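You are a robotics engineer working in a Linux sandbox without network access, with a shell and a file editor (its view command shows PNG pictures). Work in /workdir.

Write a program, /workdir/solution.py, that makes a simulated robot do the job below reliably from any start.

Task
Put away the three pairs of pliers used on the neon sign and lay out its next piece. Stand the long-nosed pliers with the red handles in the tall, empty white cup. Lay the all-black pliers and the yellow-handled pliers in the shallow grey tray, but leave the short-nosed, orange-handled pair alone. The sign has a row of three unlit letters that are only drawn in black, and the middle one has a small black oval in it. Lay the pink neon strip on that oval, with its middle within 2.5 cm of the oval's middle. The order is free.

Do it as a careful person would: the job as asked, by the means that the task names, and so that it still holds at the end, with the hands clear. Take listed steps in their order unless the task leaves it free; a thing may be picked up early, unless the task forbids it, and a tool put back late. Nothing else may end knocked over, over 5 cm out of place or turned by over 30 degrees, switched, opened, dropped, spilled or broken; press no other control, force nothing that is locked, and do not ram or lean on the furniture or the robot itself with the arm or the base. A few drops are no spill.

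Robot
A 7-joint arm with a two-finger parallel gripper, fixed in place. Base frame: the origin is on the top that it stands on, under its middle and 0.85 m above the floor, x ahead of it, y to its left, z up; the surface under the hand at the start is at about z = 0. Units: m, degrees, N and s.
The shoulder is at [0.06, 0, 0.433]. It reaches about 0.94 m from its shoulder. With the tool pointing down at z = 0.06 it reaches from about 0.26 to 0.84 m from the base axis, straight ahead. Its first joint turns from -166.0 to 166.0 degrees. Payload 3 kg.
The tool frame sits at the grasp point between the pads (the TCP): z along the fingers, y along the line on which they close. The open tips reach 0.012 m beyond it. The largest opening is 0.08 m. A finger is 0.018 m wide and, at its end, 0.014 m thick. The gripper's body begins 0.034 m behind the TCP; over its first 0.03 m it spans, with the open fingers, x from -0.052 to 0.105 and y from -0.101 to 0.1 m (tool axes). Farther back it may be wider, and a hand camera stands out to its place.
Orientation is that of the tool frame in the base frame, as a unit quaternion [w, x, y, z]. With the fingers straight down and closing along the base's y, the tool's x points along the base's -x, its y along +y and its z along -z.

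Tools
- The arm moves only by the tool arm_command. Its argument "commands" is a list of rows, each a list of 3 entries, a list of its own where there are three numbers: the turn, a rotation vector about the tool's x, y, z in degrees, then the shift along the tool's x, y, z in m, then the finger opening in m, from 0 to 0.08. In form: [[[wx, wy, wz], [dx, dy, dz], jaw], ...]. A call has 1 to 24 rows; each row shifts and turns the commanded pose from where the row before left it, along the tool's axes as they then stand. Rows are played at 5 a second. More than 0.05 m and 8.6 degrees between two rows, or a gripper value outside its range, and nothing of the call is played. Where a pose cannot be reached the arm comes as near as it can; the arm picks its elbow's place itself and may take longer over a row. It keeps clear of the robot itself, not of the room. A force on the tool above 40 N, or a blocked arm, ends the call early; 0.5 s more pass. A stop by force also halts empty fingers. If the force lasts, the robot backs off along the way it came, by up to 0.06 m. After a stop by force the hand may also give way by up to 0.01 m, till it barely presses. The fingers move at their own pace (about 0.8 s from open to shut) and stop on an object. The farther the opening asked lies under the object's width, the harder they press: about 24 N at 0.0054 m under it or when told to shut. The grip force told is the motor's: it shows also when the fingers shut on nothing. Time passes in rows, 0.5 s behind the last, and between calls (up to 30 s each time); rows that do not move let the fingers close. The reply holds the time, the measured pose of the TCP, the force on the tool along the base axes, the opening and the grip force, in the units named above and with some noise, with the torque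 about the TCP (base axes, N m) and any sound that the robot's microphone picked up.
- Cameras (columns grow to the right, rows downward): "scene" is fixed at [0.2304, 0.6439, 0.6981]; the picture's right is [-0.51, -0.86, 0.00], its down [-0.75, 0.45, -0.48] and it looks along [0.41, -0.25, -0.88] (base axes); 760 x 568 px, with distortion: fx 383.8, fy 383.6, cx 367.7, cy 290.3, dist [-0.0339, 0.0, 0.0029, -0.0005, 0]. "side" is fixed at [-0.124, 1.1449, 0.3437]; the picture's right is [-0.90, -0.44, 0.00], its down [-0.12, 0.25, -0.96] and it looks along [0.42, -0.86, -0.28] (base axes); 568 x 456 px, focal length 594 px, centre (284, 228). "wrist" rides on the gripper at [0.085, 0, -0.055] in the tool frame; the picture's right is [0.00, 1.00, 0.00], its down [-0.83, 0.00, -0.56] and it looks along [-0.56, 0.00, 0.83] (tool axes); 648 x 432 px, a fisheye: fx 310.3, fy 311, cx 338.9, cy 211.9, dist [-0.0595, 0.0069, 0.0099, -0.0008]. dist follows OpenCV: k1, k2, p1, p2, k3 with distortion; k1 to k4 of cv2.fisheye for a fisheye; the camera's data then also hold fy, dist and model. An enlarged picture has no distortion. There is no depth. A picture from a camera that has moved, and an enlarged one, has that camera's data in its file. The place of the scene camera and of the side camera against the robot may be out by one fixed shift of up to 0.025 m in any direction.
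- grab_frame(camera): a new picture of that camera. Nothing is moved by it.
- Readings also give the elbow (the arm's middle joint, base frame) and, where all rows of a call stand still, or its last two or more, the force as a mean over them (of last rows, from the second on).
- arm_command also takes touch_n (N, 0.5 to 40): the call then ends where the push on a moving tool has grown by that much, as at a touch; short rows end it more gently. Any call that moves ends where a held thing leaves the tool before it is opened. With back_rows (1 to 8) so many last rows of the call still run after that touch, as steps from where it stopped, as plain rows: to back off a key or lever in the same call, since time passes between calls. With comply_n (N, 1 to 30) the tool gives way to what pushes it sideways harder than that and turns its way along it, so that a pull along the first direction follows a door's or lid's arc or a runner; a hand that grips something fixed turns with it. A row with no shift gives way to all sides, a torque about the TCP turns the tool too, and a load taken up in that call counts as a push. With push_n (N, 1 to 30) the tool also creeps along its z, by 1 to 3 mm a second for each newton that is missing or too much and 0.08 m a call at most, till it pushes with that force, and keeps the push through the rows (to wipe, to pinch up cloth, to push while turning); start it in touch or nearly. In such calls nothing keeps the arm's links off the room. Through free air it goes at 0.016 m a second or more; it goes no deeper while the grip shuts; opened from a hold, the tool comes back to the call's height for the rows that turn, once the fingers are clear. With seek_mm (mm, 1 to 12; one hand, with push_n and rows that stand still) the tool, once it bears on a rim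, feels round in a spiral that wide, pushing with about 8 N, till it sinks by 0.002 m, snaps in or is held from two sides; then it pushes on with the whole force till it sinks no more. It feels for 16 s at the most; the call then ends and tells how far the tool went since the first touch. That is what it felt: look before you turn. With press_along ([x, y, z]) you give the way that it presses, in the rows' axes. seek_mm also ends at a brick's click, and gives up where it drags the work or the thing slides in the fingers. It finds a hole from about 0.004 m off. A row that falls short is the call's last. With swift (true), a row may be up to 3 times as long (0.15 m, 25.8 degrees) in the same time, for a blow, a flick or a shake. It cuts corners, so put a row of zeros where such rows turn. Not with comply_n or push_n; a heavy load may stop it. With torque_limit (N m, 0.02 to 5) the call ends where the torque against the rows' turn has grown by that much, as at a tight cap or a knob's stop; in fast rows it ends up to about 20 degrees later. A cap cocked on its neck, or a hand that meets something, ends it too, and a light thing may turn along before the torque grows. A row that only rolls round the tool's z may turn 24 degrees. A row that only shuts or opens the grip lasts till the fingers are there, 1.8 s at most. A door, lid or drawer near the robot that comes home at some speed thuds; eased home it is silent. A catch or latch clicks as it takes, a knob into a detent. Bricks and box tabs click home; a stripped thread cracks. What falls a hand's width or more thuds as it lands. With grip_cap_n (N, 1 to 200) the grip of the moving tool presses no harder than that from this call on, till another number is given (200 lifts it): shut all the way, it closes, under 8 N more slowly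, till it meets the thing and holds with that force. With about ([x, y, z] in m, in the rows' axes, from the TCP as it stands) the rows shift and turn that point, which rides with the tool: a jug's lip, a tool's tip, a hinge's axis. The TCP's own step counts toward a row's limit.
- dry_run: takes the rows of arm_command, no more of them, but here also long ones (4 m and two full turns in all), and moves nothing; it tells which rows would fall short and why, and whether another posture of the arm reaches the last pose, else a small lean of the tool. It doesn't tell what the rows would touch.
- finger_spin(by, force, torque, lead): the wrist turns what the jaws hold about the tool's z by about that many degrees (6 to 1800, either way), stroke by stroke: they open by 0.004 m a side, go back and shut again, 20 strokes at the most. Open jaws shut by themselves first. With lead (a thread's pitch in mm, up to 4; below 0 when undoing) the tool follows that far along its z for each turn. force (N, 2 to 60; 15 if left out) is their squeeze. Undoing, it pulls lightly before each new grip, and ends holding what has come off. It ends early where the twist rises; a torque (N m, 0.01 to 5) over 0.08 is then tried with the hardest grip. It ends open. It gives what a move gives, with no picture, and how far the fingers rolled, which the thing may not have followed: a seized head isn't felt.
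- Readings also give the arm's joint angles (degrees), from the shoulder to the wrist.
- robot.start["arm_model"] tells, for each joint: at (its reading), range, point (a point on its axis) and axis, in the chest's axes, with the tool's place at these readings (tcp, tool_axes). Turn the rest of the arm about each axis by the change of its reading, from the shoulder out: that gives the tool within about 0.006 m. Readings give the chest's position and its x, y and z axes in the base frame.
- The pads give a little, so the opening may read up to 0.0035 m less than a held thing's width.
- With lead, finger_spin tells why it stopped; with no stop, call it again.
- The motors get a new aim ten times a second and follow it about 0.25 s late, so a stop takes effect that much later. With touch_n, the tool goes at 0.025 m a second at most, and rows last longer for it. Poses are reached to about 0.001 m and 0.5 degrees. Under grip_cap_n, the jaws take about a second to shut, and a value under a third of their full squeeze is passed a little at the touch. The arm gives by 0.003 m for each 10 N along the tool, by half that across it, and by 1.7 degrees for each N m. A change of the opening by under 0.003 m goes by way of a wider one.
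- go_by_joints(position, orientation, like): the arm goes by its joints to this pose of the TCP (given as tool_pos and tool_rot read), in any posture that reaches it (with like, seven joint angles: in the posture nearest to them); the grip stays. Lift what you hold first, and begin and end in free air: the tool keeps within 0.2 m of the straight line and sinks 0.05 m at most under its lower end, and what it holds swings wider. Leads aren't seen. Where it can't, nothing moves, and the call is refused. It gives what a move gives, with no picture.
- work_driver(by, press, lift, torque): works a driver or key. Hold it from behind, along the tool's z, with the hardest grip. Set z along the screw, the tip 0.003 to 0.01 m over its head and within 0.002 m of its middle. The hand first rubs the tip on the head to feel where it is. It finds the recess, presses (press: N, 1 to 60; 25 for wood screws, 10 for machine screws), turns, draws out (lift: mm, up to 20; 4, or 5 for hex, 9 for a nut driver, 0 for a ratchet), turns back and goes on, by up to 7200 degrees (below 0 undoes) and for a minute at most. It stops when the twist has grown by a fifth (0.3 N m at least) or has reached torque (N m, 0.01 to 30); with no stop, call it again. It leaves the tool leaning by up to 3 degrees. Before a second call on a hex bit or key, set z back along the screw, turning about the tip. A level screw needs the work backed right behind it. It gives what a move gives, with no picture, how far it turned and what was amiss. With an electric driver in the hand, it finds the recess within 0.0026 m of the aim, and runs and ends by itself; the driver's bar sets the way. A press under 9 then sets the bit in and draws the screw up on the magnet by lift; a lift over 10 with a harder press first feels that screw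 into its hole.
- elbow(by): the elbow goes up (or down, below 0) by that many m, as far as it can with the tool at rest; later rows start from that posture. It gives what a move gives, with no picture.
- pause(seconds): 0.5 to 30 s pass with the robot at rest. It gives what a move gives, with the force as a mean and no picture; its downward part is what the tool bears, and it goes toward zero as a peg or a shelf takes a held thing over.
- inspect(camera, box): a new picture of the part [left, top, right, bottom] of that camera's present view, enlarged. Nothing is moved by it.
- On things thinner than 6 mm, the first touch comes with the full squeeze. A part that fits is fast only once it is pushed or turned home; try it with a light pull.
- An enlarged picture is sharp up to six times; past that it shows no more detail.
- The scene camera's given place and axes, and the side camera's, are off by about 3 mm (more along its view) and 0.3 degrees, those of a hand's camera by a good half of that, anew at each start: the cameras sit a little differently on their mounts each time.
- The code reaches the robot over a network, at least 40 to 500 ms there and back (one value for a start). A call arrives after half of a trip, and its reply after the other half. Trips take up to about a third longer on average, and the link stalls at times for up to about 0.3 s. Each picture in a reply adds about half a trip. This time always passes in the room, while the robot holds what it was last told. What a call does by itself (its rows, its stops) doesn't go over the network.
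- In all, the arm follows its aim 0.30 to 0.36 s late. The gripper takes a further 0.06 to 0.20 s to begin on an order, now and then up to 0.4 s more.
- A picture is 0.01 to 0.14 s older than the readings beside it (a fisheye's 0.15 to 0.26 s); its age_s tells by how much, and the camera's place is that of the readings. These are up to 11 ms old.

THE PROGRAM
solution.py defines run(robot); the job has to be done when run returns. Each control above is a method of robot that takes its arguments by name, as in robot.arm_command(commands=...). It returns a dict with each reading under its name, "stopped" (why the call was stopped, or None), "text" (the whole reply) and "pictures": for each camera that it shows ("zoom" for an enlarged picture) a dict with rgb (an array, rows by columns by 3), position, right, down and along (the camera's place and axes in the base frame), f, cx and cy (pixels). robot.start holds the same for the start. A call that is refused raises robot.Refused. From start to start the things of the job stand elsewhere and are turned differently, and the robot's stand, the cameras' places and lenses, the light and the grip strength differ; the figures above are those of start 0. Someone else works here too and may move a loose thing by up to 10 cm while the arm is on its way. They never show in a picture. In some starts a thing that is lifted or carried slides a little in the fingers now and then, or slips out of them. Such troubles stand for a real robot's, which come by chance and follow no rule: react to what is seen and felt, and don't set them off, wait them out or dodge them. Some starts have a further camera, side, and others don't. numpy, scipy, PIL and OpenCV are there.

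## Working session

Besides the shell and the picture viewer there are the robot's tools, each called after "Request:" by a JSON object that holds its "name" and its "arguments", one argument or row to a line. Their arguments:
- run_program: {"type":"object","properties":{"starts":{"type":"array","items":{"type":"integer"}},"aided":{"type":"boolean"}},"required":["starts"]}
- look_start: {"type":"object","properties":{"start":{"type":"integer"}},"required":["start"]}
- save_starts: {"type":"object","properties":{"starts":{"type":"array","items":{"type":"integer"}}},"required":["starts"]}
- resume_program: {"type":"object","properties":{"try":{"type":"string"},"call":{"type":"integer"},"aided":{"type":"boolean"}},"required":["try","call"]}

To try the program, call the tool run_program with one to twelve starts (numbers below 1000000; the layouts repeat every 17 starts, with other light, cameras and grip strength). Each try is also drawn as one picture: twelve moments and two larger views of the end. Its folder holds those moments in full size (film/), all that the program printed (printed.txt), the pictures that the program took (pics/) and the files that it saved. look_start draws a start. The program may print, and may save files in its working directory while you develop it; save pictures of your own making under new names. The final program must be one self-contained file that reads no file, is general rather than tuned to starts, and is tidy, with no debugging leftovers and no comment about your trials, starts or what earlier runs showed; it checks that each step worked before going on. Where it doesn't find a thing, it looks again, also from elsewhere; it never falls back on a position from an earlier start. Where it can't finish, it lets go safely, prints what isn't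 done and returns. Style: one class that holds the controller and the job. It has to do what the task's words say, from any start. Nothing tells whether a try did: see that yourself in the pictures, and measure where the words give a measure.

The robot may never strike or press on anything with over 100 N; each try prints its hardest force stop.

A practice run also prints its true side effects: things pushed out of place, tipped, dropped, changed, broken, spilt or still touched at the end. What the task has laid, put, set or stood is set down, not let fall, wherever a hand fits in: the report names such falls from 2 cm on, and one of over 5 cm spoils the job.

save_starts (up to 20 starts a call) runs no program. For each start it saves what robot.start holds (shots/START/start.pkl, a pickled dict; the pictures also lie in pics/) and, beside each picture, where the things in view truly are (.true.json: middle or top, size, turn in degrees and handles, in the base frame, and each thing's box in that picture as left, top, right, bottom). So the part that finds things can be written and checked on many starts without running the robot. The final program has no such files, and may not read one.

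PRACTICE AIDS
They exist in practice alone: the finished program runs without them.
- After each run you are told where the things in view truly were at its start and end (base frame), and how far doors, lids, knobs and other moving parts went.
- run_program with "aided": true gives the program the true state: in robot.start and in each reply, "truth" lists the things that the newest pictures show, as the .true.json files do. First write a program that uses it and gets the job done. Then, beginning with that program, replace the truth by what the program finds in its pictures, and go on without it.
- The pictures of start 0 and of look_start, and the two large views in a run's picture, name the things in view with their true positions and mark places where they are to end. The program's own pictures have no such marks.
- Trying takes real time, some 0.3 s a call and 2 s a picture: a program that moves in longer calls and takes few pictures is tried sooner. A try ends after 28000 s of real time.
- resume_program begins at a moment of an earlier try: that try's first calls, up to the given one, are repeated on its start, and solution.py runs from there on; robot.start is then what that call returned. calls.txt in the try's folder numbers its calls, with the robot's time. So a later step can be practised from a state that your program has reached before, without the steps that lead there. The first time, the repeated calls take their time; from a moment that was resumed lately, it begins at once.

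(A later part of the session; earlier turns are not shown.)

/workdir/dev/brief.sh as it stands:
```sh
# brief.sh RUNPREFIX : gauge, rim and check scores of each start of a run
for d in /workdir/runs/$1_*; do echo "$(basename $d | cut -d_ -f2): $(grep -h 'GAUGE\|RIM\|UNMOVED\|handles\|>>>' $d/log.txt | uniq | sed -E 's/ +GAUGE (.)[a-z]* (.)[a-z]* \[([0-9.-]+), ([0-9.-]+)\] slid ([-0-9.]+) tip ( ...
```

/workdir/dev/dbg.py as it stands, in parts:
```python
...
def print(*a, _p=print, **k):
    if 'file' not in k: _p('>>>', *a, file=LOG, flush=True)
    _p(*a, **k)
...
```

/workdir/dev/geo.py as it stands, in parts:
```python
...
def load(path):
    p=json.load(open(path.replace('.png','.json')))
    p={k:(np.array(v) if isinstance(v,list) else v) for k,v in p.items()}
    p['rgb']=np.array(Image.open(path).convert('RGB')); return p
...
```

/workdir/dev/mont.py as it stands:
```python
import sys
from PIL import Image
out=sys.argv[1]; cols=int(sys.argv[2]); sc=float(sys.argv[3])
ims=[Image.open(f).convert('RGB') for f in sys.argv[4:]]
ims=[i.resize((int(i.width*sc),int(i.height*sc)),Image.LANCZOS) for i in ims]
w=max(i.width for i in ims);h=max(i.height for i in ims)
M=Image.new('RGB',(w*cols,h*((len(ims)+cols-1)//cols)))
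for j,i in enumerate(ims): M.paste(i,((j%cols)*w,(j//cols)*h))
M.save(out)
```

Request:
{"name": "run_program", "arguments": {
  "starts": [102,103,104,105,106,107,108,109,110]
}}

```text
start 102: the program ran to its end; ended at 417 s after 196 calls; force stops 0; side effects: none; picture: runs/016_start102/film.png
truly, at the start (base frame, m): long nose pliers middle [0.45, 0.006, 0.009], turned -104.0 degrees; white pen cup top [0.163, 0.507, 0.004], turned 41.0 degrees; black side pliers middle [0.528, -0.007, 0.009], turned 87.0 degrees; tray for cut strokes top [0.412, 0.65, 0.003], turned 90.0 degrees; yellow and black pliers middle [0.578, -0.079, 0.009], turned 113.0 degrees; pink neon piece middle [0.397, 0.328, 0.01], turned 90.0 degrees; upper letter outline top [0.485, 0.193, 0.004], turned 90.0 degrees; glue bottle middle [0.65, 0.0, 0.044], turned 110.0 degrees; moving handle of the long nose pliers middle [0.471, 0.022, 0.009], turned to 0.0 degrees (shut 0.0, open 32.0); longer bendable neon piece middle [0.666, 0.132, 0.01], turned 84.0 degrees; moving handle of the black side pliers middle [0.51, -0.006, 0.009], turned to 0.0 degrees (shut 0.0, open 32.0); segment middle [0.667, 0.145, 0.01], turned to 0.0 degrees (shut -60.0, open 60.0); neon sign middle [0.622, 0.176, 0.008], turned 90.0 degrees; segment middle [0.668, 0.155, 0.01], turned to 0.0 degrees (shut -60.0, open 60.0); segment middle [0.669, 0.165, 0.01], turned to 0.0 degrees (shut -60.0, open 60.0); moving handle of the yellow and black pliers middle [0.563, -0.092, 0.009], turned to -0.0 degrees (shut 0.0, open 32.0)
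truly, at the end (base frame, m): long nose pliers middle [0.152, 0.499, 0.084], turned -4.0 degrees; white pen cup top [0.163, 0.508, 0.004], turned 41.0 degrees; black side pliers middle [0.44, 0.626, 0.009], turned 28.0 degrees; tray for cut strokes top [0.412, 0.65, 0.003], turned 90.0 degrees; yellow and black pliers middle [0.351, 0.668, 0.009], turned 64.0 degrees; pink neon piece middle [0.5, 0.172, 0.01], turned 34.0 degrees; upper letter outline top [0.485, 0.193, 0.004], turned 90.0 degrees; moving handle of the long nose pliers middle [0.143, 0.515, 0.102], turned to -0.0 degrees (shut 0.0, open 32.0); moving handle of the yellow and black pliers middle [0.331, 0.672, 0.009], turned to -0.0 degrees (shut 0.0, open 32.0); marker pen middle [0.23, 0.8, 0.009], turned 170.0 degrees; moving handle of the black side pliers middle [0.431, 0.642, 0.009], turned to 0.0 degrees (shut 0.0, open 32.0); length of soft neon flex middle [0.186, 0.24, 0.005]
truly, parts that move: moving handle of the long nose pliers turns from 0 (shut) to 32 (open) degrees: 0 at the start, 0 to 0 on the way, -0 at the end; moving handle of the black side pliers turns from 0 (shut) to 32 (open) degrees: 0 at the start, 0 to 0 on the way, 0 at the end; segment turns from -60 (shut) to 60 (open) degrees: 0 at the start, 0 to 0 on the way, 0 at the end; segment turns from -60 (shut) to 60 (open) degrees: 0 at the start, 0 to 0 on the way, 0 at the end; segment turns from -60 (shut) to 60 (open) degrees: 0 at the start, 0 to 0 on the way, 0 at the end; moving handle of the yellow and black pliers turns from 0 (shut) to 32 (open) degrees: -0 at the start, -0 to -0 on the way, -0 at the end; segment turns from -60 (shut) to 60 (open) degrees: -0 at the start, -0 to -0 on the way, -0 at the end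; segment turns from -60 (shut) to 60 (open) degrees: -0 at the start, -0 to -0 on the way, -0 at the end
yellow pliers into the tray: it slipped out of the fingers
pink strip onto the oval: the fingers did not get round it
All done.

start 103: the program ran to its end; ended at 413 s after 176 calls; force stops 0; side effects: none; picture: runs/016_start103/film.png
truly, at the start (base frame, m): long nose pliers middle [0.45, 0.056, 0.009], turned -104.0 degrees; white pen cup top [0.123, 0.628, 0.004], turned 19.0 degrees; black side pliers middle [0.528, 0.043, 0.009], turned 87.0 degrees; tray for cut strokes top [0.412, 0.7, 0.003], turned 90.0 degrees; yellow and black pliers middle [0.578, -0.029, 0.009], turned 113.0 degrees; pink neon piece middle [0.397, 0.378, 0.01], turned 90.0 degrees; upper letter outline top [0.485, 0.243, 0.004], turned 90.0 degrees; neon sign middle [0.622, 0.226, 0.008], turned 90.0 degrees; moving handle of the long nose pliers middle [0.471, 0.072, 0.009], turned to 0.0 degrees (shut 0.0, open 32.0); segment middle [0.667, 0.195, 0.01], turned to 0.0 degrees (shut -60.0, open 60.0); segment middle [0.668, 0.205, 0.01], turned to 0.0 degrees (shut -60.0, open 60.0); longer bendable neon piece middle [0.666, 0.182, 0.01], turned 84.0 degrees; segment middle [0.669, 0.215, 0.01], turned to 0.0 degrees (shut -60.0, open 60.0); moving handle of the black side pliers middle [0.51, 0.044, 0.009], turned to 0.0 degrees (shut 0.0, open 32.0); glue bottle middle [0.65, 0.05, 0.044], turned 110.0 degrees; moving handle of the yellow and black pliers middle [0.563, -0.042, 0.009], turned to -0.0 degrees (shut 0.0, open 32.0)
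truly, at the end (base frame, m): long nose pliers middle [0.118, 0.62, 0.082], turned -19.0 degrees; white pen cup top [0.127, 0.626, 0.004], turned 18.0 degrees; black side pliers middle [0.431, 0.681, 0.009], turned -150.0 degrees; tray for cut strokes top [0.412, 0.7, 0.003], turned 90.0 degrees; yellow and black pliers middle [0.349, 0.701, 0.009], turned 65.0 degrees; pink neon piece middle [0.496, 0.222, 0.01], turned 33.0 degrees; upper letter outline top [0.485, 0.243, 0.004], turned 90.0 degrees; moving handle of the long nose pliers middle [0.113, 0.638, 0.1], turned to 0.1 degrees (shut 0.0, open 32.0); moving handle of the yellow and black pliers middle [0.328, 0.704, 0.009], turned to -0.0 degrees (shut 0.0, open 32.0); marker pen middle [0.23, 0.85, 0.009], turned 170.0 degrees
truly, parts that move: moving handle of the long nose pliers turns from 0 (shut) to 32 (open) degrees: 0 at the start, 0 to 0.1 on the way, 0.1 at the end; segment turns from -60 (shut) to 60 (open) degrees: 0 at the start, 0 to 0 on the way, 0 at the end; segment turns from -60 (shut) to 60 (open) degrees: 0 at the start, 0 to 0 on the way, 0 at the end; segment turns from -60 (shut) to 60 (open) degrees: 0 at the start, 0 to 0 on the way, 0 at the end; moving handle of the black side pliers turns from 0 (shut) to 32 (open) degrees: 0 at the start, 0 to 0 on the way, 0 at the end; moving handle of the yellow and black pliers turns from 0 (shut) to 32 (open) degrees: -0 at the start, -0 to -0 on the way, -0 at the end; segment turns from -60 (shut) to 60 (open) degrees: -0 at the start, -0 to -0 on the way, -0 at the end; temperature dial turns from 0 (shut) to 270 (open) degrees: 180 at the start, 180 to 180 on the way, 180 at the end
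pink strip onto the oval: the fingers did not get round it
All done.

start 104: the program ran to its end; ended at 431 s after 211 calls; force stops 1, the hardest at 40 N; side effects: none; picture: runs/016_start104/film.png
truly, at the start (base frame, m): long nose pliers middle [0.45, 0.056, 0.009], turned -104.0 degrees; white pen cup top [0.042, 0.647, 0.004], turned 101.0 degrees; black side pliers middle [0.528, 0.043, 0.009], turned 87.0 degrees; tray for cut strokes top [0.413, 0.7, 0.003], turned 90.0 degrees; yellow and black pliers middle [0.578, -0.029, 0.009], turned 113.0 degrees; pink neon piece middle [0.397, 0.378, 0.01], turned 90.0 degrees; upper letter outline top [0.485, 0.242, 0.004], turned 90.0 degrees; length of soft neon flex middle [0.186, 0.289, 0.005]
truly, at the end (base frame, m): long nose pliers middle [0.037, 0.64, 0.082], turned -6.0 degrees; white pen cup top [0.044, 0.647, 0.004], turned 100.0 degrees; black side pliers middle [0.435, 0.683, 0.009], turned -151.0 degrees; tray for cut strokes top [0.413, 0.7, 0.003], turned 90.0 degrees; yellow and black pliers middle [0.352, 0.697, 0.009], turned 61.0 degrees; pink neon piece middle [0.492, 0.221, 0.01], turned 33.0 degrees; upper letter outline top [0.485, 0.242, 0.004], turned 90.0 degrees; moving handle of the long nose pliers middle [0.029, 0.657, 0.1], turned to 1.3 degrees (shut 0.0, open 32.0); marker pen middle [0.23, 0.85, 0.009], turned 170.0 degrees; moving handle of the yellow and black pliers middle [0.332, 0.701, 0.009], turned to -0.0 degrees (shut 0.0, open 32.0)
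truly, parts that move: moving handle of the black side pliers turns from 0 (shut) to 32 (open) degrees: 0 at the start, 0 to 0 on the way, 0 at the end; moving handle of the long nose pliers turns from 0 (shut) to 32 (open) degrees: 0 at the start, 0 to 1.3 on the way, 1.3 at the end; segment turns from -60 (shut) to 60 (open) degrees: 0 at the start, 0 to 0 on the way, 0 at the end; segment turns from -60 (shut) to 60 (open) degrees: 0 at the start, 0 to 0 on the way, 0 at the end; moving handle of the yellow and black pliers turns from 0 (shut) to 32 (open) degrees: -0 at the start, -0 to -0 on the way, -0 at the end; segment turns from -60 (shut) to 60 (open) degrees: 0 at the start, 0 to 0 on the way, 0 at the end; segment turns from -60 (shut) to 60 (open) degrees: -0 at the start, -0 to -0 on the way, -0 at the end; segment turns from -60 (shut) to 60 (open) degrees: -0 at the start, -0 to -0 on the way, -0 at the end
red pliers into the cup: the fingers did not get round it
All done.

start 105: the program ran to its end; ended at 432 s after 194 calls; force stops 0; side effects: none; picture: runs/016_start105/film.png
truly, at the start (base frame, m): long nose pliers middle [0.45, 0.056, 0.009], turned -104.0 degrees; white pen cup top [0.015, 0.635, 0.004], turned 35.0 degrees; black side pliers middle [0.528, 0.043, 0.009], turned 87.0 degrees; tray for cut strokes top [0.412, 0.7, 0.003], turned 90.0 degrees; yellow and black pliers middle [0.578, -0.029, 0.009], turned 113.0 degrees; pink neon piece middle [0.397, 0.378, 0.01], turned 90.0 degrees; upper letter outline top [0.485, 0.243, 0.004], turned 90.0 degrees; neon sign middle [0.622, 0.226, 0.008], turned 90.0 degrees; length of soft neon flex middle [0.186, 0.29, 0.005]; segment middle [0.669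, 0.215, 0.01], turned to 0.0 degrees (shut -60.0, open 60.0); segment middle [0.667, 0.195, 0.01], turned to 0.0 degrees (shut -60.0, open 60.0); moving handle of the long nose pliers middle [0.471, 0.072, 0.009], turned to 0.0 degrees (shut 0.0, open 32.0); longer bendable neon piece middle [0.666, 0.182, 0.01], turned 84.0 degrees; moving handle of the black side pliers middle [0.51, 0.044, 0.009], turned to 0.0 degrees (shut 0.0, open 32.0); neon flex coil middle [0.706, 0.569, 0.039], turned 90.0 degrees
truly, at the end (base frame, m): long nose pliers middle [0.011, 0.626, 0.082], turned 1.0 degrees; white pen cup top [0.017, 0.635, 0.004], turned 35.0 degrees; black side pliers middle [0.438, 0.685, 0.009], turned -151.0 degrees; tray for cut strokes top [0.412, 0.7, 0.003], turned 90.0 degrees; yellow and black pliers middle [0.353, 0.702, 0.009], turned 62.0 degrees; pink neon piece middle [0.49, 0.221, 0.01], turned 32.0 degrees; upper letter outline top [0.485, 0.243, 0.004], turned 90.0 degrees; moving handle of the long nose pliers middle [0.0, 0.642, 0.1], turned to -0.0 degrees (shut 0.0, open 32.0); marker pen middle [0.23, 0.85, 0.009], turned 170.0 degrees
truly, parts that move: segment turns from -60 (shut) to 60 (open) degrees: 0 at the start, 0 to 0 on the way, 0 at the end; segment turns from -60 (shut) to 60 (open) degrees: 0 at the start, 0 to 0 on the way, 0 at the end; moving handle of the long nose pliers turns from 0 (shut) to 32 (open) degrees: 0 at the start, 0 to 0 on the way, -0 at the end; moving handle of the black side pliers turns from 0 (shut) to 32 (open) degrees: 0 at the start, 0 to 0 on the way, 0 at the end; moving handle of the yellow and black pliers turns from 0 (shut) to 32 (open) degrees: -0 at the start, -0 to -0 on the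 way, -0 at the end; segment turns from -60 (shut) to 60 (open) degrees: 0 at the start, 0 to 0 on the way, 0 at the end; segment turns from -60 (shut) to 60 (open) degrees: -0 at the start, -0 to -0 on the way, -0 at the end; segment turns from -60 (shut) to 60 (open) degrees: -0 at the start, -0 to -0 on the way, -0 at the end
yellow pliers into the tray: it slipped out of the fingers
yellow pliers into the tray: it slipped out of the fingers
All done.

start 106: the program ran to its end; ended at 323 s after 159 calls; force stops 0; side effects: none; picture: runs/016_start106/film.png
truly, at the start (base frame, m): long nose pliers middle [0.45, 0.006, 0.009], turned -104.0 degrees; white pen cup top [0.173, 0.627, 0.004], turned 15.0 degrees; black side pliers middle [0.528, -0.007, 0.009], turned 87.0 degrees; tray for cut strokes top [0.412, 0.65, 0.003], turned 90.0 degrees; yellow and black pliers middle [0.578, -0.079, 0.009], turned 113.0 degrees; pink neon piece middle [0.397, 0.328, 0.01], turned 90.0 degrees; upper letter outline top [0.485, 0.193, 0.004], turned 90.0 degrees; moving handle of the long nose pliers middle [0.471, 0.022, 0.009], turned to 0.0 degrees (shut 0.0, open 32.0); neon sign middle [0.622, 0.176, 0.008], turned 90.0 degrees; segment middle [0.669, 0.165, 0.01], turned to 0.0 degrees (shut -60.0, open 60.0); segment middle [0.668, 0.155, 0.01], turned to 0.0 degrees (shut -60.0, open 60.0); segment middle [0.667, 0.145, 0.01], turned to 0.0 degrees (shut -60.0, open 60.0); longer bendable neon piece middle [0.666, 0.132, 0.01], turned 84.0 degrees; moving handle of the black side pliers middle [0.51, -0.006, 0.009], turned to 0.0 degrees (shut 0.0, open 32.0); glue bottle middle [0.65, 0.0, 0.044], turned 110.0 degrees; moving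 handle of the yellow and black pliers middle [0.563, -0.092, 0.009], turned to -0.0 degrees (shut 0.0, open 32.0)
truly, at the end (base frame, m): long nose pliers middle [0.163, 0.623, 0.083], turned -23.0 degrees; white pen cup top [0.174, 0.627, 0.004], turned 15.0 degrees; black side pliers middle [0.436, 0.625, 0.009], turned 28.0 degrees; tray for cut strokes top [0.412, 0.65, 0.003], turned 90.0 degrees; yellow and black pliers middle [0.369, 0.681, 0.009], turned 31.0 degrees; pink neon piece middle [0.497, 0.172, 0.01], turned 34.0 degrees; upper letter outline top [0.485, 0.193, 0.004], turned 90.0 degrees; moving handle of the long nose pliers middle [0.16, 0.641, 0.101], turned to 0.0 degrees (shut 0.0, open 32.0); marker pen middle [0.23, 0.8, 0.009], turned 170.0 degrees; moving handle of the yellow and black pliers middle [0.354, 0.695, 0.009], turned to -0.0 degrees (shut 0.0, open 32.0); small spray bottle trigger middle [0.21, 1.019, 0.18], turned to -0.0 degrees (shut 0.0, open 20.0); moving handle of the black side pliers middle [0.427, 0.642, 0.009], turned to 0.0 degrees (shut 0.0, open 32.0); sponge middle [0.21, 0.93, 0.016]
truly, parts that move: moving handle of the long nose pliers turns from 0 (shut) to 32 (open) degrees: 0 at the start, 0 to 0 on the way, 0 at the end; segment turns from -60 (shut) to 60 (open) degrees: 0 at the start, 0 to 0 on the way, 0 at the end; segment turns from -60 (shut) to 60 (open) degrees: 0 at the start, 0 to 0 on the way, 0 at the end; segment turns from -60 (shut) to 60 (open) degrees: 0 at the start, 0 to 0 on the way, 0 at the end; moving handle of the black side pliers turns from 0 (shut) to 32 (open) degrees: 0 at the start, 0 to 0 on the way, 0 at the end; moving handle of the yellow and black pliers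 turns from 0 (shut) to 32 (open) degrees: -0 at the start, -0 to -0 on the way, -0 at the end; segment turns from -60 (shut) to 60 (open) degrees: -0 at the start, -0 to -0 on the way, -0 at the end; segment turns from -60 (shut) to 60 (open) degrees: -0 at the start, -0 to -0 on the way, -0 at the end
All done.

start 107: the program ran to its end; ended at 325 s after 158 calls; force stops 0; side effects: none; picture: runs/016_start107/film.png
truly, at the start (base frame, m): long nose pliers middle [0.322, -0.314, 0.009], turned -149.0 degrees; white pen cup top [0.348, 0.387, 0.004], turned 135.0 degrees; black side pliers middle [0.368, -0.379, 0.009], turned 42.0 degrees; tray for cut strokes top [0.751, 0.168, 0.003], turned 45.0 degrees; yellow and black pliers middle [0.353, -0.465, 0.009], turned 68.0 degrees; pink neon piece middle [0.512, -0.049, 0.01], turned 45.0 degrees; upper letter outline top [0.479, -0.207, 0.004], turned 45.0 degrees; soldering iron middle [0.124, -0.439, 0.107], turned -99.0 degrees; temperature dial middle [0.111, -0.506, 0.066], turned to 180.0 degrees (shut 0.0, open 270.0); soldering station switch middle [0.132, -0.511, 0.037], turned to 12.0 degrees (shut -12.0, open 12.0); moving handle of the yellow and black pliers middle [0.333, -0.463, 0.009], turned to -0.0 degrees (shut 0.0, open 32.0); moving handle of the black side pliers middle [0.356, -0.365, 0.009], turned to 0.0 degrees (shut 0.0, open 32.0); moving handle of the long nose pliers middle [0.348, -0.317, 0.009], turned to 0.0 degrees (shut 0.0, open 32.0); soldering station middle [0.079, -0.461, 0.057], turned 74.0 degrees; glue bottle middle [0.46, -0.46, 0.044], turned 65.0 degrees; shorter bendable neon piece middle [0.371, -0.553, 0.01], turned -55.0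 degrees
truly, at the end (base frame, m): long nose pliers middle [0.338, 0.389, 0.082], turned -60.0 degrees; white pen cup top [0.348, 0.387, 0.004], turned 135.0 degrees; black side pliers middle [0.753, 0.13, 0.009], turned -17.0 degrees; tray for cut strokes top [0.751, 0.168, 0.003], turned 45.0 degrees; yellow and black pliers middle [0.722, 0.224, 0.009], turned 17.0 degrees; pink neon piece middle [0.471, -0.233, 0.01], turned -41.0 degrees; upper letter outline top [0.479, -0.207, 0.004], turned 45.0 degrees; moving handle of the long nose pliers middle [0.349, 0.406, 0.101], turned to 3.1 degrees (shut 0.0, open 32.0)
truly, parts that move: temperature dial turns from 0 (shut) to 270 (open) degrees: 180 at the start, 180 to 180 on the way, 180 at the end; soldering station switch turns from -12 (shut) to 12 (open) degrees: 12 at the start, 12 to 12 on the way, 12 at the end; moving handle of the yellow and black pliers turns from 0 (shut) to 32 (open) degrees: -0 at the start, -0 to -0 on the way, -0 at the end; moving handle of the black side pliers turns from 0 (shut) to 32 (open) degrees: 0 at the start, 0 to 0 on the way, 0 at the end; moving handle of the long nose pliers turns from 0 (shut) to 32 (open) degrees: 0 at the start, 0 to 3.1 on the way, 3.1 at the end; segment turns from -60 (shut) to 60 (open) degrees: 0 at the start, 0 to 0 on the way, 0 at the end; segment turns from -60 (shut) to 60 (open) degrees: 0 at the start, 0 to 0 on the way, 0 at the end; segment turns from -60 (shut) to 60 (open) degrees: 0 at the start, 0 to 0 on the way, 0 at the end
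All done.

start 108: the program ran to its end; ended at 346 s after 180 calls; force stops 0; side effects: none; picture: runs/016_start108/film.png
truly, at the start (base frame, m): long nose pliers middle [0.45, 0.006, 0.009], turned -104.0 degrees; white pen cup top [0.069, 0.532, 0.004], turned 145.0 degrees; black side pliers middle [0.528, -0.007, 0.009], turned 87.0 degrees; tray for cut strokes top [0.412, 0.65, 0.003], turned 90.0 degrees; yellow and black pliers middle [0.578, -0.079, 0.009], turned 113.0 degrees; pink neon piece middle [0.397, 0.328, 0.01], turned 90.0 degrees; upper letter outline top [0.485, 0.193, 0.004], turned 90.0 degrees; soldering iron middle [0.398, -0.223, 0.107], turned -54.0 degrees; temperature dial middle [0.436, -0.279, 0.066], turned to 180.0 degrees (shut 0.0, open 270.0); soldering station switch middle [0.454, -0.268, 0.037], turned to 12.0 degrees (shut -12.0, open 12.0); moving handle of the yellow and black pliers middle [0.563, -0.092, 0.009], turned to -0.0 degrees (shut 0.0, open 32.0); moving handle of the black side pliers middle [0.51, -0.006, 0.009], turned to 0.0 degrees (shut 0.0, open 32.0); moving handle of the long nose pliers middle [0.471, 0.022, 0.009], turned to 0.0 degrees (shut 0.0, open 32.0); soldering station middle [0.382, -0.27, 0.057], turned 120.0 degrees; glue bottle middle [0.65, 0.0, 0.044], turned 110.0 degrees; nearly used up roll of clear tape middle [0.629, -0.328, 0.023], turned 90.0 degrees
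truly, at the end (base frame, m): long nose pliers middle [0.061, 0.529, 0.082], turned -20.0 degrees; white pen cup top [0.069, 0.532, 0.004], turned 145.0 degrees; black side pliers middle [0.435, 0.628, 0.009], turned 28.0 degrees; tray for cut strokes top [0.412, 0.65, 0.003], turned 90.0 degrees; yellow and black pliers middle [0.365, 0.684, 0.009], turned 30.0 degrees; pink neon piece middle [0.495, 0.169, 0.01], turned 34.0 degrees; upper letter outline top [0.485, 0.193, 0.004], turned 90.0 degrees; moving handle of the long nose pliers middle [0.057, 0.547, 0.101], turned to -0.0 degrees (shut 0.0, open 32.0); marker pen middle [0.23, 0.8, 0.009], turned 170.0 degrees
truly, parts that move: temperature dial turns from 0 (shut) to 270 (open) degrees: 180 at the start, 180 to 180 on the way, 180 at the end; soldering station switch turns from -12 (shut) to 12 (open) degrees: 12 at the start, 12 to 12 on the way, 12 at the end; moving handle of the yellow and black pliers turns from 0 (shut) to 32 (open) degrees: -0 at the start, -0 to -0 on the way, -0 at the end; moving handle of the black side pliers turns from 0 (shut) to 32 (open) degrees: 0 at the start, 0 to 0 on the way, 0 at the end; moving handle of the long nose pliers turns from 0 (shut) to 32 (open) degrees: 0 at the start, 0 to 0 on the way, -0 at the end; segment turns from -60 (shut) to 60 (open) degrees: 0 at the start, 0 to 0 on the way, 0 at the end; segment turns from -60 (shut) to 60 (open) degrees: 0 at the start, 0 to 0 on the way, 0 at the end; segment turns from -60 (shut) to 60 (open) degrees: 0 at the start, 0 to 0 on the way, 0 at the end
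red pliers into the cup: the fingers did not get round it
All done.

start 109: the program ran to its end; ended at 356 s after 181 calls; force stops 0; side effects: none; picture: runs/016_start109/film.png
truly, at the start (base frame, m): long nose pliers middle [0.45, 0.056, 0.009], turned -104.0 degrees; white pen cup top [0.023, 0.545, 0.004], turned 130.0 degrees; black side pliers middle [0.528, 0.043, 0.009], turned 87.0 degrees; tray for cut strokes top [0.412, 0.7, 0.003], turned 90.0 degrees; yellow and black pliers middle [0.578, -0.029, 0.009], turned 113.0 degrees; pink neon piece middle [0.397, 0.378, 0.01], turned 90.0 degrees; upper letter outline top [0.485, 0.243, 0.004], turned 90.0 degrees; moving handle of the long nose pliers middle [0.471, 0.072, 0.009], turned to 0.0 degrees (shut 0.0, open 32.0); moving handle of the black side pliers middle [0.51, 0.044, 0.009], turned to 0.0 degrees (shut 0.0, open 32.0); soldering iron middle [0.398, -0.173, 0.107], turned -54.0 degrees; glue bottle middle [0.65, 0.05, 0.044], turned 110.0 degrees; moving handle of the yellow and black pliers middle [0.563, -0.042, 0.009], turned to -0.0 degrees (shut 0.0, open 32.0); longer bendable neon piece middle [0.666, 0.182, 0.01], turned 84.0 degrees; neon sign middle [0.622, 0.226, 0.008], turned 90.0 degrees; solder reel middle [0.198, -0.006, 0.016], turned -80.0 degrees; shorter bendable neon piece middle [0.654, -0.078, 0.01], turned -10.0 degrees
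truly, at the end (base frame, m): long nose pliers middle [0.018, 0.537, 0.083], turned -9.0 degrees; black side pliers middle [0.431, 0.681, 0.009], turned -151.0 degrees; tray for cut strokes top [0.412, 0.7, 0.003], turned 90.0 degrees; yellow and black pliers middle [0.354, 0.698, 0.009], turned 60.0 degrees; pink neon piece middle [0.498, 0.221, 0.01], turned 34.0 degrees; upper letter outline top [0.485, 0.243, 0.004], turned 90.0 degrees; moving handle of the long nose pliers middle [0.011, 0.556, 0.101], turned to 3.9 degrees (shut 0.0, open 32.0)
truly, parts that move: moving handle of the long nose pliers turns from 0 (shut) to 32 (open) degrees: 0 at the start, 0 to 3.9 on the way, 3.9 at the end; moving handle of the black side pliers turns from 0 (shut) to 32 (open) degrees: 0 at the start, 0 to 0 on the way, 0 at the end; moving handle of the yellow and black pliers turns from 0 (shut) to 32 (open) degrees: -0 at the start, -0 to -0 on the way, -0 at the end; temperature dial turns from 0 (shut) to 270 (open) degrees: 180 at the start, 180 to 180 on the way, 180 at the end; segment turns from -60 (shut) to 60 (open) degrees: 0 at the start, 0 to 0 on the way, 0 at the end; segment turns from -60 (shut) to 60 (open) degrees: 0 at the start, 0 to 0 on the way, 0 at the end; segment turns from -60 (shut) to 60 (open) degrees: 0 at the start, 0 to 0 on the way, 0 at the end; segment turns from -60 (shut) to 60 (open) degrees: -0 at the start, -0 to -0 on the way, -0 at the end
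red pliers into the cup: it slipped out of the fingers
All done.

start 110: the program ran to its end; ended at 359 s after 182 calls; force stops 0; side effects: none; picture: runs/016_start110/film.png
truly, at the start (base frame, m): long nose pliers middle [0.45, 0.056, 0.009], turned -104.0 degrees; white pen cup top [0.109, 0.738, 0.004], turned 170.0 degrees; black side pliers middle [0.528, 0.043, 0.009], turned 87.0 degrees; tray for cut strokes top [0.412, 0.7, 0.003], turned 90.0 degrees; yellow and black pliers middle [0.578, -0.029, 0.009], turned 113.0 degrees; pink neon piece middle [0.397, 0.378, 0.01], turned 90.0 degrees; upper letter outline top [0.485, 0.243, 0.004], turned 90.0 degrees; neon sign middle [0.622, 0.226, 0.008], turned 90.0 degrees; segment middle [0.669, 0.215, 0.01], turned to 0.0 degrees (shut -60.0, open 60.0); segment middle [0.668, 0.205, 0.01], turned to 0.0 degrees (shut -60.0, open 60.0); segment middle [0.667, 0.195, 0.01], turned to 0.0 degrees (shut -60.0, open 60.0); longer bendable neon piece middle [0.666, 0.182, 0.01], turned 84.0 degrees; moving handle of the long nose pliers middle [0.471, 0.072, 0.009], turned to 0.0 degrees (shut 0.0, open 32.0); moving handle of the black side pliers middle [0.51, 0.044, 0.009], turned to 0.0 degrees (shut 0.0, open 32.0); glue bottle middle [0.65, 0.05, 0.044], turned 110.0 degrees; moving handle of the yellow and black pliers middle [0.563, -0.042, 0.009], turned to -0.0 degrees (shut 0.0, open 32.0)
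truly, at the end (base frame, m): long nose pliers middle [0.104, 0.735, 0.082], turned -14.0 degrees; white pen cup top [0.112, 0.738, 0.004], turned 171.0 degrees; black side pliers middle [0.43, 0.68, 0.009], turned -151.0 degrees; tray for cut strokes top [0.412, 0.7, 0.003], turned 90.0 degrees; yellow and black pliers middle [0.355, 0.704, 0.009], turned 61.0 degrees; pink neon piece middle [0.498, 0.224, 0.01], turned 35.0 degrees; upper letter outline top [0.485, 0.243, 0.004], turned 90.0 degrees; moving handle of the long nose pliers middle [0.099, 0.753, 0.101], turned to 0.0 degrees (shut 0.0, open 32.0); marker pen middle [0.23, 0.85, 0.009], turned 170.0 degrees; small spray bottle trigger middle [0.21, 1.069, 0.18], turned to -0.0 degrees (shut 0.0, open 20.0); moving handle of the yellow and black pliers middle [0.335, 0.709, 0.009], turned to -0.0 degrees (shut 0.0, open 32.0); sponge middle [0.21, 0.98, 0.016]
truly, parts that move: segment turns from -60 (shut) to 60 (open) degrees: 0 at the start, 0 to 0 on the way, 0 at the end; segment turns from -60 (shut) to 60 (open) degrees: 0 at the start, 0 to 0 on the way, 0 at the end; segment turns from -60 (shut) to 60 (open) degrees: 0 at the start, 0 to 0 on the way, 0 at the end; moving handle of the long nose pliers turns from 0 (shut) to 32 (open) degrees: 0 at the start, 0 to 0 on the way, 0 at the end; moving handle of the black side pliers turns from 0 (shut) to 32 (open) degrees: 0 at the start, 0 to 0 on the way, 0 at the end; moving handle of the yellow and black pliers turns from 0 (shut) to 32 (open) degrees: -0 at the start, -0 to -0 on the way, -0 at the end; segment turns from -60 (shut) to 60 (open) degrees: -0 at the start, -0 to -0 on the way, -0 at the end; segment turns from -60 (shut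) to 60 (open) degrees: -0 at the start, -0 to -0 on the way, -0 at the end
red pliers into the cup: it slipped out of the fingers
All done.
```

```bash
cd /workdir && sh dev/brief.sh 016 | cut -c1-330; grep -n "F\[" runs/016_start104/log.txt | cut -c1-200
```

```text
start102: bg:.62,.66,1,0 UtT.44 bh:.73,.81,4,2 yg:.54,.54,4,0 [y slipped] yg:.36,.52,-5,-3 UtT.53 yh:.45,.57,-5,-6 h0 rg:.93,.93,-1,0 rh:.94,.94,1,0 R.76 h.116 [p round] pg:.75,.82,8,0 UlT.56 ph:.73,.79,8,0 h.119 >>> All done. 
start103: bg:.67,.67,4,0 UtT.53 bh:.67,.69,-1,0 yg:.51,.51,1,0 UtT.53 yh:.52,.56,7,0 h0 rg:.81,.88,-6,0 rh:.9,.92,-1,0 R.69 h.111 [p round] pg:.75,.83,1,0 UlT.68 ph:.79,.82,7,0 h.113 >>> All done. 
start104: bg:.66,.71,4,0 UtT.57 bh:.66,.73,-1,0 yg:.58,.57,3,0 UtT.61 yh:.65,.64,-3,0 h0 [r round] h0 rg:.9,.91,-1,0 rh:.92,.92,-0,0 R.67 h.119 pg:.82,.87,-10,0 UlT.73 ph:.78,.86,-10,0 pg:.82,.88,1,0 UlT.74 ph:.81,.86,1,0 h.115 >>> All done. 
start105: bg:.68,.72,2,0 UtT.57 bh:.69,.75,-6,0 yg:.56,.59,-2,0 [y slipped] yg:.58,.58,3,0 [y slipped] yg:.61,.61,0,0 UtT.55 yh:.66,.68,-1,0 h0 rg:.92,.92,-1,0 rh:.9,.91,0,0 R.72 h.128 pg:.91,.91,-0,0 UlT.7 ph:.89,.9,-0,0 h.135 >>> All done. 
start106: bg:.69,.72,2,0 UtT.48 bh:.79,.81,-3,0 yg:.57,.58,-2,0 UtT.67 yh:.63,.66,2,0 h0 rg:.93,.93,-1,0 rh:.94,.94,1,0 R.76 h.115 pg:.78,.79,7,0 UlT.6 ph:.79,.83,7,0 h.109 >>> All done. 
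start107: bg:.68,.67,2,0 UtT.41 bh:.67,.74,-0,0 yg:.55,.58,0,0 UtT.43 yh:.57,.63,-2,0 h0 rg:.83,.88,-2,0 rh:.87,.88,-2,0 R.75 h.118 pg:.77,.81,3,0 UlT.65 ph:.78,.79,6,0 h.118 >>> All done. 
start108: bg:.65,.63,4,0 UtT.41 bh:.66,.77,1,0 yg:.5,.53,0,0 UtT.59 yh:.55,.6,-3,0 h0 [r round] h0 rg:.83,.89,-4,0 rh:.91,.93,-1,0 R.74 h.109 pg:.82,.88,1,0 UlT.63 ph:.82,.86,4,0 h.11 >>> All done. 
start109: bg:.62,.66,2,0 UtT.55 bh:.68,.74,-2,0 yg:.5,.52,2,0 UtT.59 yh:.54,.56,-3,0 h0 rg:.89,.9,-2,0 [r slipped] h0 rg:.91,.92,-1,0 rh:.93,.93,-0,0 R.7 h.122 pg:.8,.86,6,0 UlT.72 ph:.77,.84,7,0 h.122 >>> All done. 
start110: bg:.69,.69,0,0 UtT.63 bh:.75,.75,-1,0 yg:.49,.6,4,-0 UtT.65 yh:.63,.65,1,0 h0 rg:.93,.93,-0,0 [r slipped] h0 rg:.92,.92,0,0 rh:.89,.9,2,0 R.71 h.182 pg:.81,.84,8,0 UlT.57 ph:.77,.85,5,0 h.177 >>> All done. 
46:#26 arm t=73.8 [0.5228, 0.0533, 0.0163] w 0.0511  stopped in row 15: TOUCH F[0.9, -0.2, 0.3] 
57:#36 arm t=95.1 [0.4301, 0.6718, 0.0177] w 0.0385 g21.9 stopped in row 16: TOUCH F[-0.1, 0.4, -2.7] 
85:#58 arm t=145.4 [0.5721, -0.0345, 0.0165] w 0.06  stopped in row 17: the force on the tool passed its limit at 40 N (the readings are from a F[-0.4, 0.5, 1.1] 
97:#69 arm t=168.3 [0.3461, 0.698, 0.0176] w 0.045 g21.6 stopped in row 15: TOUCH F[0.5, -0.5, 1.0] 
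129:#94 arm t=213.8 [0.4703, 0.1186, 0.029] w 0.057  stopped in row 7: TOUCH F[0.4, -0.3, 1.2] 
156:#115 arm t=258.3 [0.5415, 0.1467, 0.019] w 0.0579  stopped in row 15: TOUCH F[0.0, -0.2, 0.4] 
170:#129 arm t=286.2 [0.0562, 0.6438, 0.1554] w 0.0408 g21.9 stopped in row 13: TOUCH F[-0.8, 0.6, -0.1] 
197:#151 arm t=329.8 [0.397, 0.3942, 0.0163] w 0.0187  stopped in row 15: TOUCH F[0.6, 0.5, -0.1] 
208:#161 arm t=348.8 [0.4978, 0.2216, 0.0174] w 0.0076 g21.7 stopped in row 14: TOUCH F[0.3, -0.5, 0.4] 
234:#182 arm t=386.3 [0.4854, 0.2166, 0.0163] w 0.0183  stopped in row 16: TOUCH F[0.2, 0.0, 0.9] 
245:#192 arm t=403.7 [0.4964, 0.2212, 0.0174] w 0.0075 g21.3 stopped in row 14: TOUCH F[-0.2, 1.1, 0.8] 
```

```bash
cd /workdir && sh dev/story.sh 016_start104 80 160 | cut -c1-200
```

```text
#82 see cup:0.71@0.042,0.646,0,g0
DONE handles 0.0
DONE? red False
#86 see red:0.95@0.453,0.035,258,g0
GRASP red [-0.087,0.0,180.0,25.0,0.0455,0.0556,0.017,0.0]
#91 see red:0.96@0.452,0.033,258,g1
GRASP red [-0.087,0.0,180.0,25.0,0.0455,0.0574,0.017,0.0]
#94 touch [0.4703,0.1186,0.029]
>>> red pliers into the cup: the fingers did not get round it
#103 see cup:0.72@0.042,0.646,0,g0
DONE handles 0.0
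DONE? red False
#107 see red:0.94@0.494,0.077,236,g0
GRASP red [-0.087,0.0,180.0,25.0,0.0455,0.0555,0.017,0.0]
#112 see red:0.96@0.493,0.075,236,g1
GRASP red [-0.087,0.0,180.0,25.0,0.0455,0.0575,0.017,0.0]
#115 touch [0.5415,0.1467,0.019]
GAUGE red grip [0.9,0.91] slid -1.0 tip 0.0 sunk 0.0
GAUGE red held [0.92,0.92] slid -0.0 tip 0.0 sunk 0.0
RIM 0.67
#129 touch [0.0562,0.6438,0.1554]
#138 see cup:0.54@0.046,0.647,0,g0
DONE handles 0.119
DONE? red True
#143 see pink:0.91@0.397,0.381,89,g0
GRASP pink [0.0,-0.0018,0.0,0.0,0.0085,0.0185,0.017,0.0]
#148 see pink:0.94@0.397,0.382,90,g0
GRASP pink [0.012,-0.0013,0.0,0.0,0.009,0.019,0.017,0.0]
#151 touch [0.397,0.3942,0.0163]
GAUGE pink grip [0.82,0.87] slid -10.0 tip 0.0 sunk 0.0
UNMOVED letter True 0.73
GAUGE pink held [0.78,0.86] slid -10.0 tip 0.0 sunk 0.0
```

```bash
cd /workdir && sed -n 78,92p runs/016_start104/log.txt | cut -c1-220; grep -h "stopped in row" runs/01[456]_*/log.txt | grep -v " g[0-9]" | awk '{print $7, $(NF-4), $(NF-3)}' | awk '{z=$1; gsub(/\]/,"",z); if (z<0.0175) print $2,$3}' | sort | uniq -c | sort -k2 -n; grep -l "passed its limit" runs/*/log.txt
```

```text
#53 arm t=132.6 [0.5712, -0.0295, 0.11] w 0.08   
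#55 PIC
   match yellow 0 0.68 [0.559, 0.0008, 111.0514, 0.7818, 0.0]
   tubes 1236
   GRASP yellow [-0.037, 0.0, 0.0, 0.0, 0.0496, 0.0602, 0.017, 0.0]
#56 arm t=137.5 [0.5723, -0.0335, 0.1102] w 0.06   
#57 arm t=141.5 [0.5722, -0.0324, 0.0355] w 0.06   
#58 arm t=145.4 [0.5721, -0.0345, 0.0165] w 0.06  stopped in row 17: the force on the tool passed its limit at 40 N (the readings are from a F[-0.4, 0.5, 1.1] 
#59 arm t=146.4 [0.5722, -0.0346, 0.0173] w 0.06   
#60 arm t=148.2 [0.5724, -0.0347, 0.0173] w 0.045 g21.6  
#62 PIC
   GAUGE yellow grip [0.58, 0.57] slid 3.0 tip 0.0 sunk 0.0
#63 arm t=151.9 [0.5712, -0.0338, 0.0476] w 0.045 g22.4  
#64 arm t=157.8 [0.3479, 0.6948, 0.1089] w 0.045 g21.8  
#65 arm t=158.8 [0.3474, 0.6959, 0.1086] w 0.045 g21.4  
runs/008_start0/log.txt
runs/009_start5/log.txt
runs/011_start2/log.txt
runs/012_start2/log.txt
runs/016_start104/log.txt
```

```bash
cd /workdir && grep -h "passed its limit" runs/*/log.txt | cut -c1-230; grep -h "stopped in row" runs/01[456]_*/log.txt | python3 -c "
import sys,re,collections
c=collections.Counter()
for l in sys.stdin:
    m=re.search(r'\[[-\d.]+, [-\d.]+, ([-\d.]+)\] w ([\d.]+) (g[\d.]+)? ?stopped in row (\d+)',l)
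    if m and float(m[1])<0.0185: c[(bool(m[3]),int(m[4]))]+=1
print(sorted(c.items()))"
```

```text
#155 arm t=262.7 [0.57, -0.0882, 0.0167] w 0.0627 stopped in row 8: the force on the tool passed its limit at  
#186 arm t=319.7 [0.3845, -0.2852, 0.0191] w 0.0575 stopped in row 13: the force on the tool passed its limit at 40 N (the readings are from a F[0.9, 1.5, 1.7] 
#144 arm t=310.9 [0.5788, -0.0327, 0.1325] w 0.0796 stopped in row 1: the force on the tool passed its limit at 42 N (the readings are from af F[0.3, -0.1, 5.5] 
#173 arm t=370.1 [0.5782, -0.0351, 0.1321] w 0.0796 stopped in row 1: the force on the tool passed its limit at 43 N (the readings are from af F[-3.7, 1.2, 11.5] 
#179 arm t=383.4 [0.5792, -0.0334, 0.1325] w 0.0796 stopped in row 1: the force on the tool passed its limit at 40 N (the readings are from af F[1.2, 0.0, 2.9] 
#667 arm t=1247.0 [0.5786, -0.0345, 0.1317] w 0.0795 stopped in row 1: the force on the tool passed its limit at 41 N (the readings are from af F[-3.5, 2.6, 8.3] 
#680 arm t=1277.4 [0.5794, -0.0333, 0.1336] w 0.0795 stopped in row 1: the force on the tool passed its limit at 42 N (the readings are from af F[-3.9, 0.3, 6.3] 
#206 go_ t=412.6 [0.524, -0.129, 0.2156] w 0.0716 the force on the tool passed its limit at 52 N (the readings are from after the stop) F[-2.4, -3.6, 1.1] [-29.0, 42.7, 11.1, 92.9, 4.3, 101.5, -22.7]
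#58 arm t=145.4 [0.5721, -0.0345, 0.0165] w 0.06  stopped in row 17: the force on the tool passed its limit at 40 N (the readings are from a F[-0.4, 0.5, 1.1] 
[((False, 14), 5), ((False, 15), 41), ((False, 16), 29), ((False, 17), 9), ((True, 12), 1), ((True, 13), 1), ((True, 14), 23), ((True, 15), 23), ((True, 16), 11), ((True, 17), 2), ((True, 18), 1)]
```

```bash
cd /workdir && python3 - <<'E'
import json,glob
for f in sorted(glob.glob('shots/0/pics/*.true.json')+glob.glob('shots/0/*.true.json')):
    d=json.load(open(f))
    for t in (d if isinstance(d,list) else d.get('things',d)):
        if 'pink' in str(t.get('name')) or 'letter' in str(t.get('name')): print(f,t)
E
cat dev/pic.py; grep -n "GAUGE pink" -B2 runs/016_start104/log.txt runs/016_start102/log.txt | cut -c1-150
```

```text
shots/0/pics/000_scene.true.json {'name': 'pink neon piece', 'centre': [0.397, 0.328, 0.01], 'size': [0.104, 0.013, 0.012], 'yaw': 90.0, 'tilt': 0, 'foot_top_z': [0.004, 0.016], 'box': [443, 305, 488, 333]}
shots/0/pics/000_scene.true.json {'name': 'upper letter outline', 'top': [0.485, 0.193, 0.004], 'size': [0.12, 0.12], 'yaw': 90.0}
shots/0/pics/000_side.true.json {'name': 'pink neon piece', 'centre': [0.397, 0.328, 0.01], 'size': [0.104, 0.013, 0.012], 'yaw': 90.0, 'tilt': 0, 'foot_top_z': [0.004, 0.016], 'box': [206, 241, 241, 262]}
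shots/0/pics/000_side.true.json {'name': 'upper letter outline', 'top': [0.485, 0.193, 0.004], 'size': [0.12, 0.12], 'yaw': 90.0}
shots/0/pics/000_wrist.true.json {'name': 'pink neon piece', 'centre': [0.397, 0.328, 0.01], 'size': [0.104, 0.013, 0.012], 'yaw': 90.0, 'tilt': 0, 'foot_top_z': [0.004, 0.016], 'box': [501, -17, 582, 26]}
shots/0/pics/000_wrist.true.json {'name': 'upper letter outline', 'top': [0.485, 0.193, 0.004], 'size': [0.12, 0.12], 'yaw': 90.0}
import sys,subprocess
from data import *
fs=[]
for a in sys.argv[3:]:
    run,c=a.split(':'); fs.append([s[0] for s in shots(run) if s[2]==int(c)][0])
subprocess.run(['python3','/workdir/dev/mont.py','/workdir/dev/a.png',sys.argv[1],sys.argv[2]]+fs)
runs/016_start104/log.txt-199-#153 arm t=332.5 [0.3972, 0.3941, 0.0173] w 0.0076 g21.8  
runs/016_start104/log.txt-200-#155 PIC
runs/016_start104/log.txt:201:   GAUGE pink grip [0.82, 0.87] slid -10.0 tip 0.0 sunk 0.0
--
runs/016_start104/log.txt-204-#159 PIC
runs/016_start104/log.txt-205-   UNMOVED letter True 0.73
runs/016_start104/log.txt:206:   GAUGE pink held [0.78, 0.86] slid -10.0 tip 0.0 sunk 0.0
--
runs/016_start104/log.txt-236-#184 arm t=389.2 [0.4854, 0.2165, 0.0174] w 0.0075 g21.9  
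runs/016_start104/log.txt-237-#186 PIC
runs/016_start104/log.txt:238:   GAUGE pink grip [0.82, 0.88] slid 1.0 tip 0.0 sunk 0.0
--
runs/016_start104/log.txt-241-#190 PIC
runs/016_start104/log.txt-242-   UNMOVED letter True 0.74
runs/016_start104/log.txt:243:   GAUGE pink held [0.81, 0.86] slid 1.0 tip 0.0 sunk 0.0
--
runs/016_start102/log.txt-219-#169 arm t=372.5 [0.4394, 0.2473, 0.0177] w 0.0076 g24.8  
runs/016_start102/log.txt-220-#171 PIC
runs/016_start102/log.txt:221:   GAUGE pink grip [0.75, 0.82] slid 8.0 tip 0.0 sunk 0.0
--
runs/016_start102/log.txt-224-#175 PIC
runs/016_start102/log.txt-225-   UNMOVED letter True 0.56
runs/016_start102/log.txt:226:   GAUGE pink held [0.73, 0.79] slid 8.0 tip 0.0 sunk 0.0
```

```bash
cd /workdir/dev && cat data.py | head -30; cat > t7.py <<'E'
import sys,json,glob,re,cv2,numpy as np
from PIL import Image
import importlib.util
sp=importlib.util.spec_from_file_location('m','/workdir/dev/main.py'); m=importlib.util.module_from_spec(sp); sp.loader.exec_module(m)
print(sorted(glob.glob('/workdir/runs/016_start104/pics/*zoom.png')))
E
python3 t7.py | tr ',' '\n' | sed 's/.*pics.//' | tr '\n' ' '
```

```text
import re,glob,json,pickle,os,numpy as np
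from geo import load
OFF={'black':((0.528,-0.007,87),(0.524,0.055,88.2)),'yellow':((0.578,-0.079,113),(0.56,-0.051,110.8)),'red':((0.45,0.006,-104),(0.453,-0.016,-101.6)),'pink':((0.397,0.328,90),(0.397,0.328,90)),'tray':((0.412,0.65,90),(0.412,0.65,0)),'cup':((0,0,0),(0,0,0))}
def own(name,v):
    (cx,cy,cyaw),(px,py,pyaw)=OFF[name]; a=np.radians(v[3]-cyaw); d=np.array([px-cx,py-cy])
    return np.array([v[0]+d[0]*np.cos(a)-d[1]*np.sin(a),v[1]+d[0]*np.sin(a)+d[1]*np.cos(a),pyaw+v[3]-cyaw,v[2],v[4]])
def shots(run):
    """(path, truths, call number, width)"""
    pics=sorted(glob.glob(f'/workdir/runs/{run}/pics/*zoom.png'),key=lambda f:int(os.path.basename(f).split('_')[0]));T={};out=[];k=0;w=0.08
    for line in open(f'/workdir/runs/{run}/log.txt'):
        m=re.match(r'\s+TRUE (\w+) (\[.*?\])',line)
        if m:
            T[m[1]]=own(m[1],json.loads(m[2]))
            if out and last=='pic': out[-1][1][m[1]]=T[m[1]]
            continue
        m=re.match(r'#(\d+) PIC',line); last='pic' if m else ''
        if m and k<len(pics): out.append((pics[k],dict(T),int(m[1]),w)); k+=1
        m=re.search(r' w ([\d.]+)',line)
        if m: w=float(m[1])
    return out
def inview(p,xyz,margin=30):
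    d=np.array(xyz)-p['position'];z=d@p['along']
    u,v=d@p['right']/z*p['f']+p['cx'],d@p['down']/z*p['f']+p['cy']
    return z>0 and margin<u<648-margin and margin<v<540
005_zoom.png' 009_zoom.png' 013_zoom.png' 017_zoom.png' 024_zoom.png' 031_zoom.png' 040_zoom.png' 046_zoom.png' 061_zoom.png' 067_zoom.png' 074_zoom.png' 083_zoom.png' 089_zoom.png' 102_zoom.png' 106_zoom.png' 111_zoom.png' 117_zoom.png' 131_zoom.png' 135_zoom.png' 141_zoom.png' 149_zoom.png' 155_zoom.png' 158_zoom.png' 170_zoom.png' 176_zoom.png' 182_zoom.png' 189_zoom.png' 194_zoom.png' 206_zoom.png' 210_zoom.png' 216_zoom.png' 223_zoom.png' 228_zoom.png' 240_zoom.png' 243_zoom.png' 247_zoom.png' 250_zoom.png'] 
```

```bash
cd /workdir/dev && python3 pic.py 3 0.6 016_start104:148 016_start104:155 016_start104:159 016_start102:171 016_start102:175 016_start104:186
```

```text
(no output)
```

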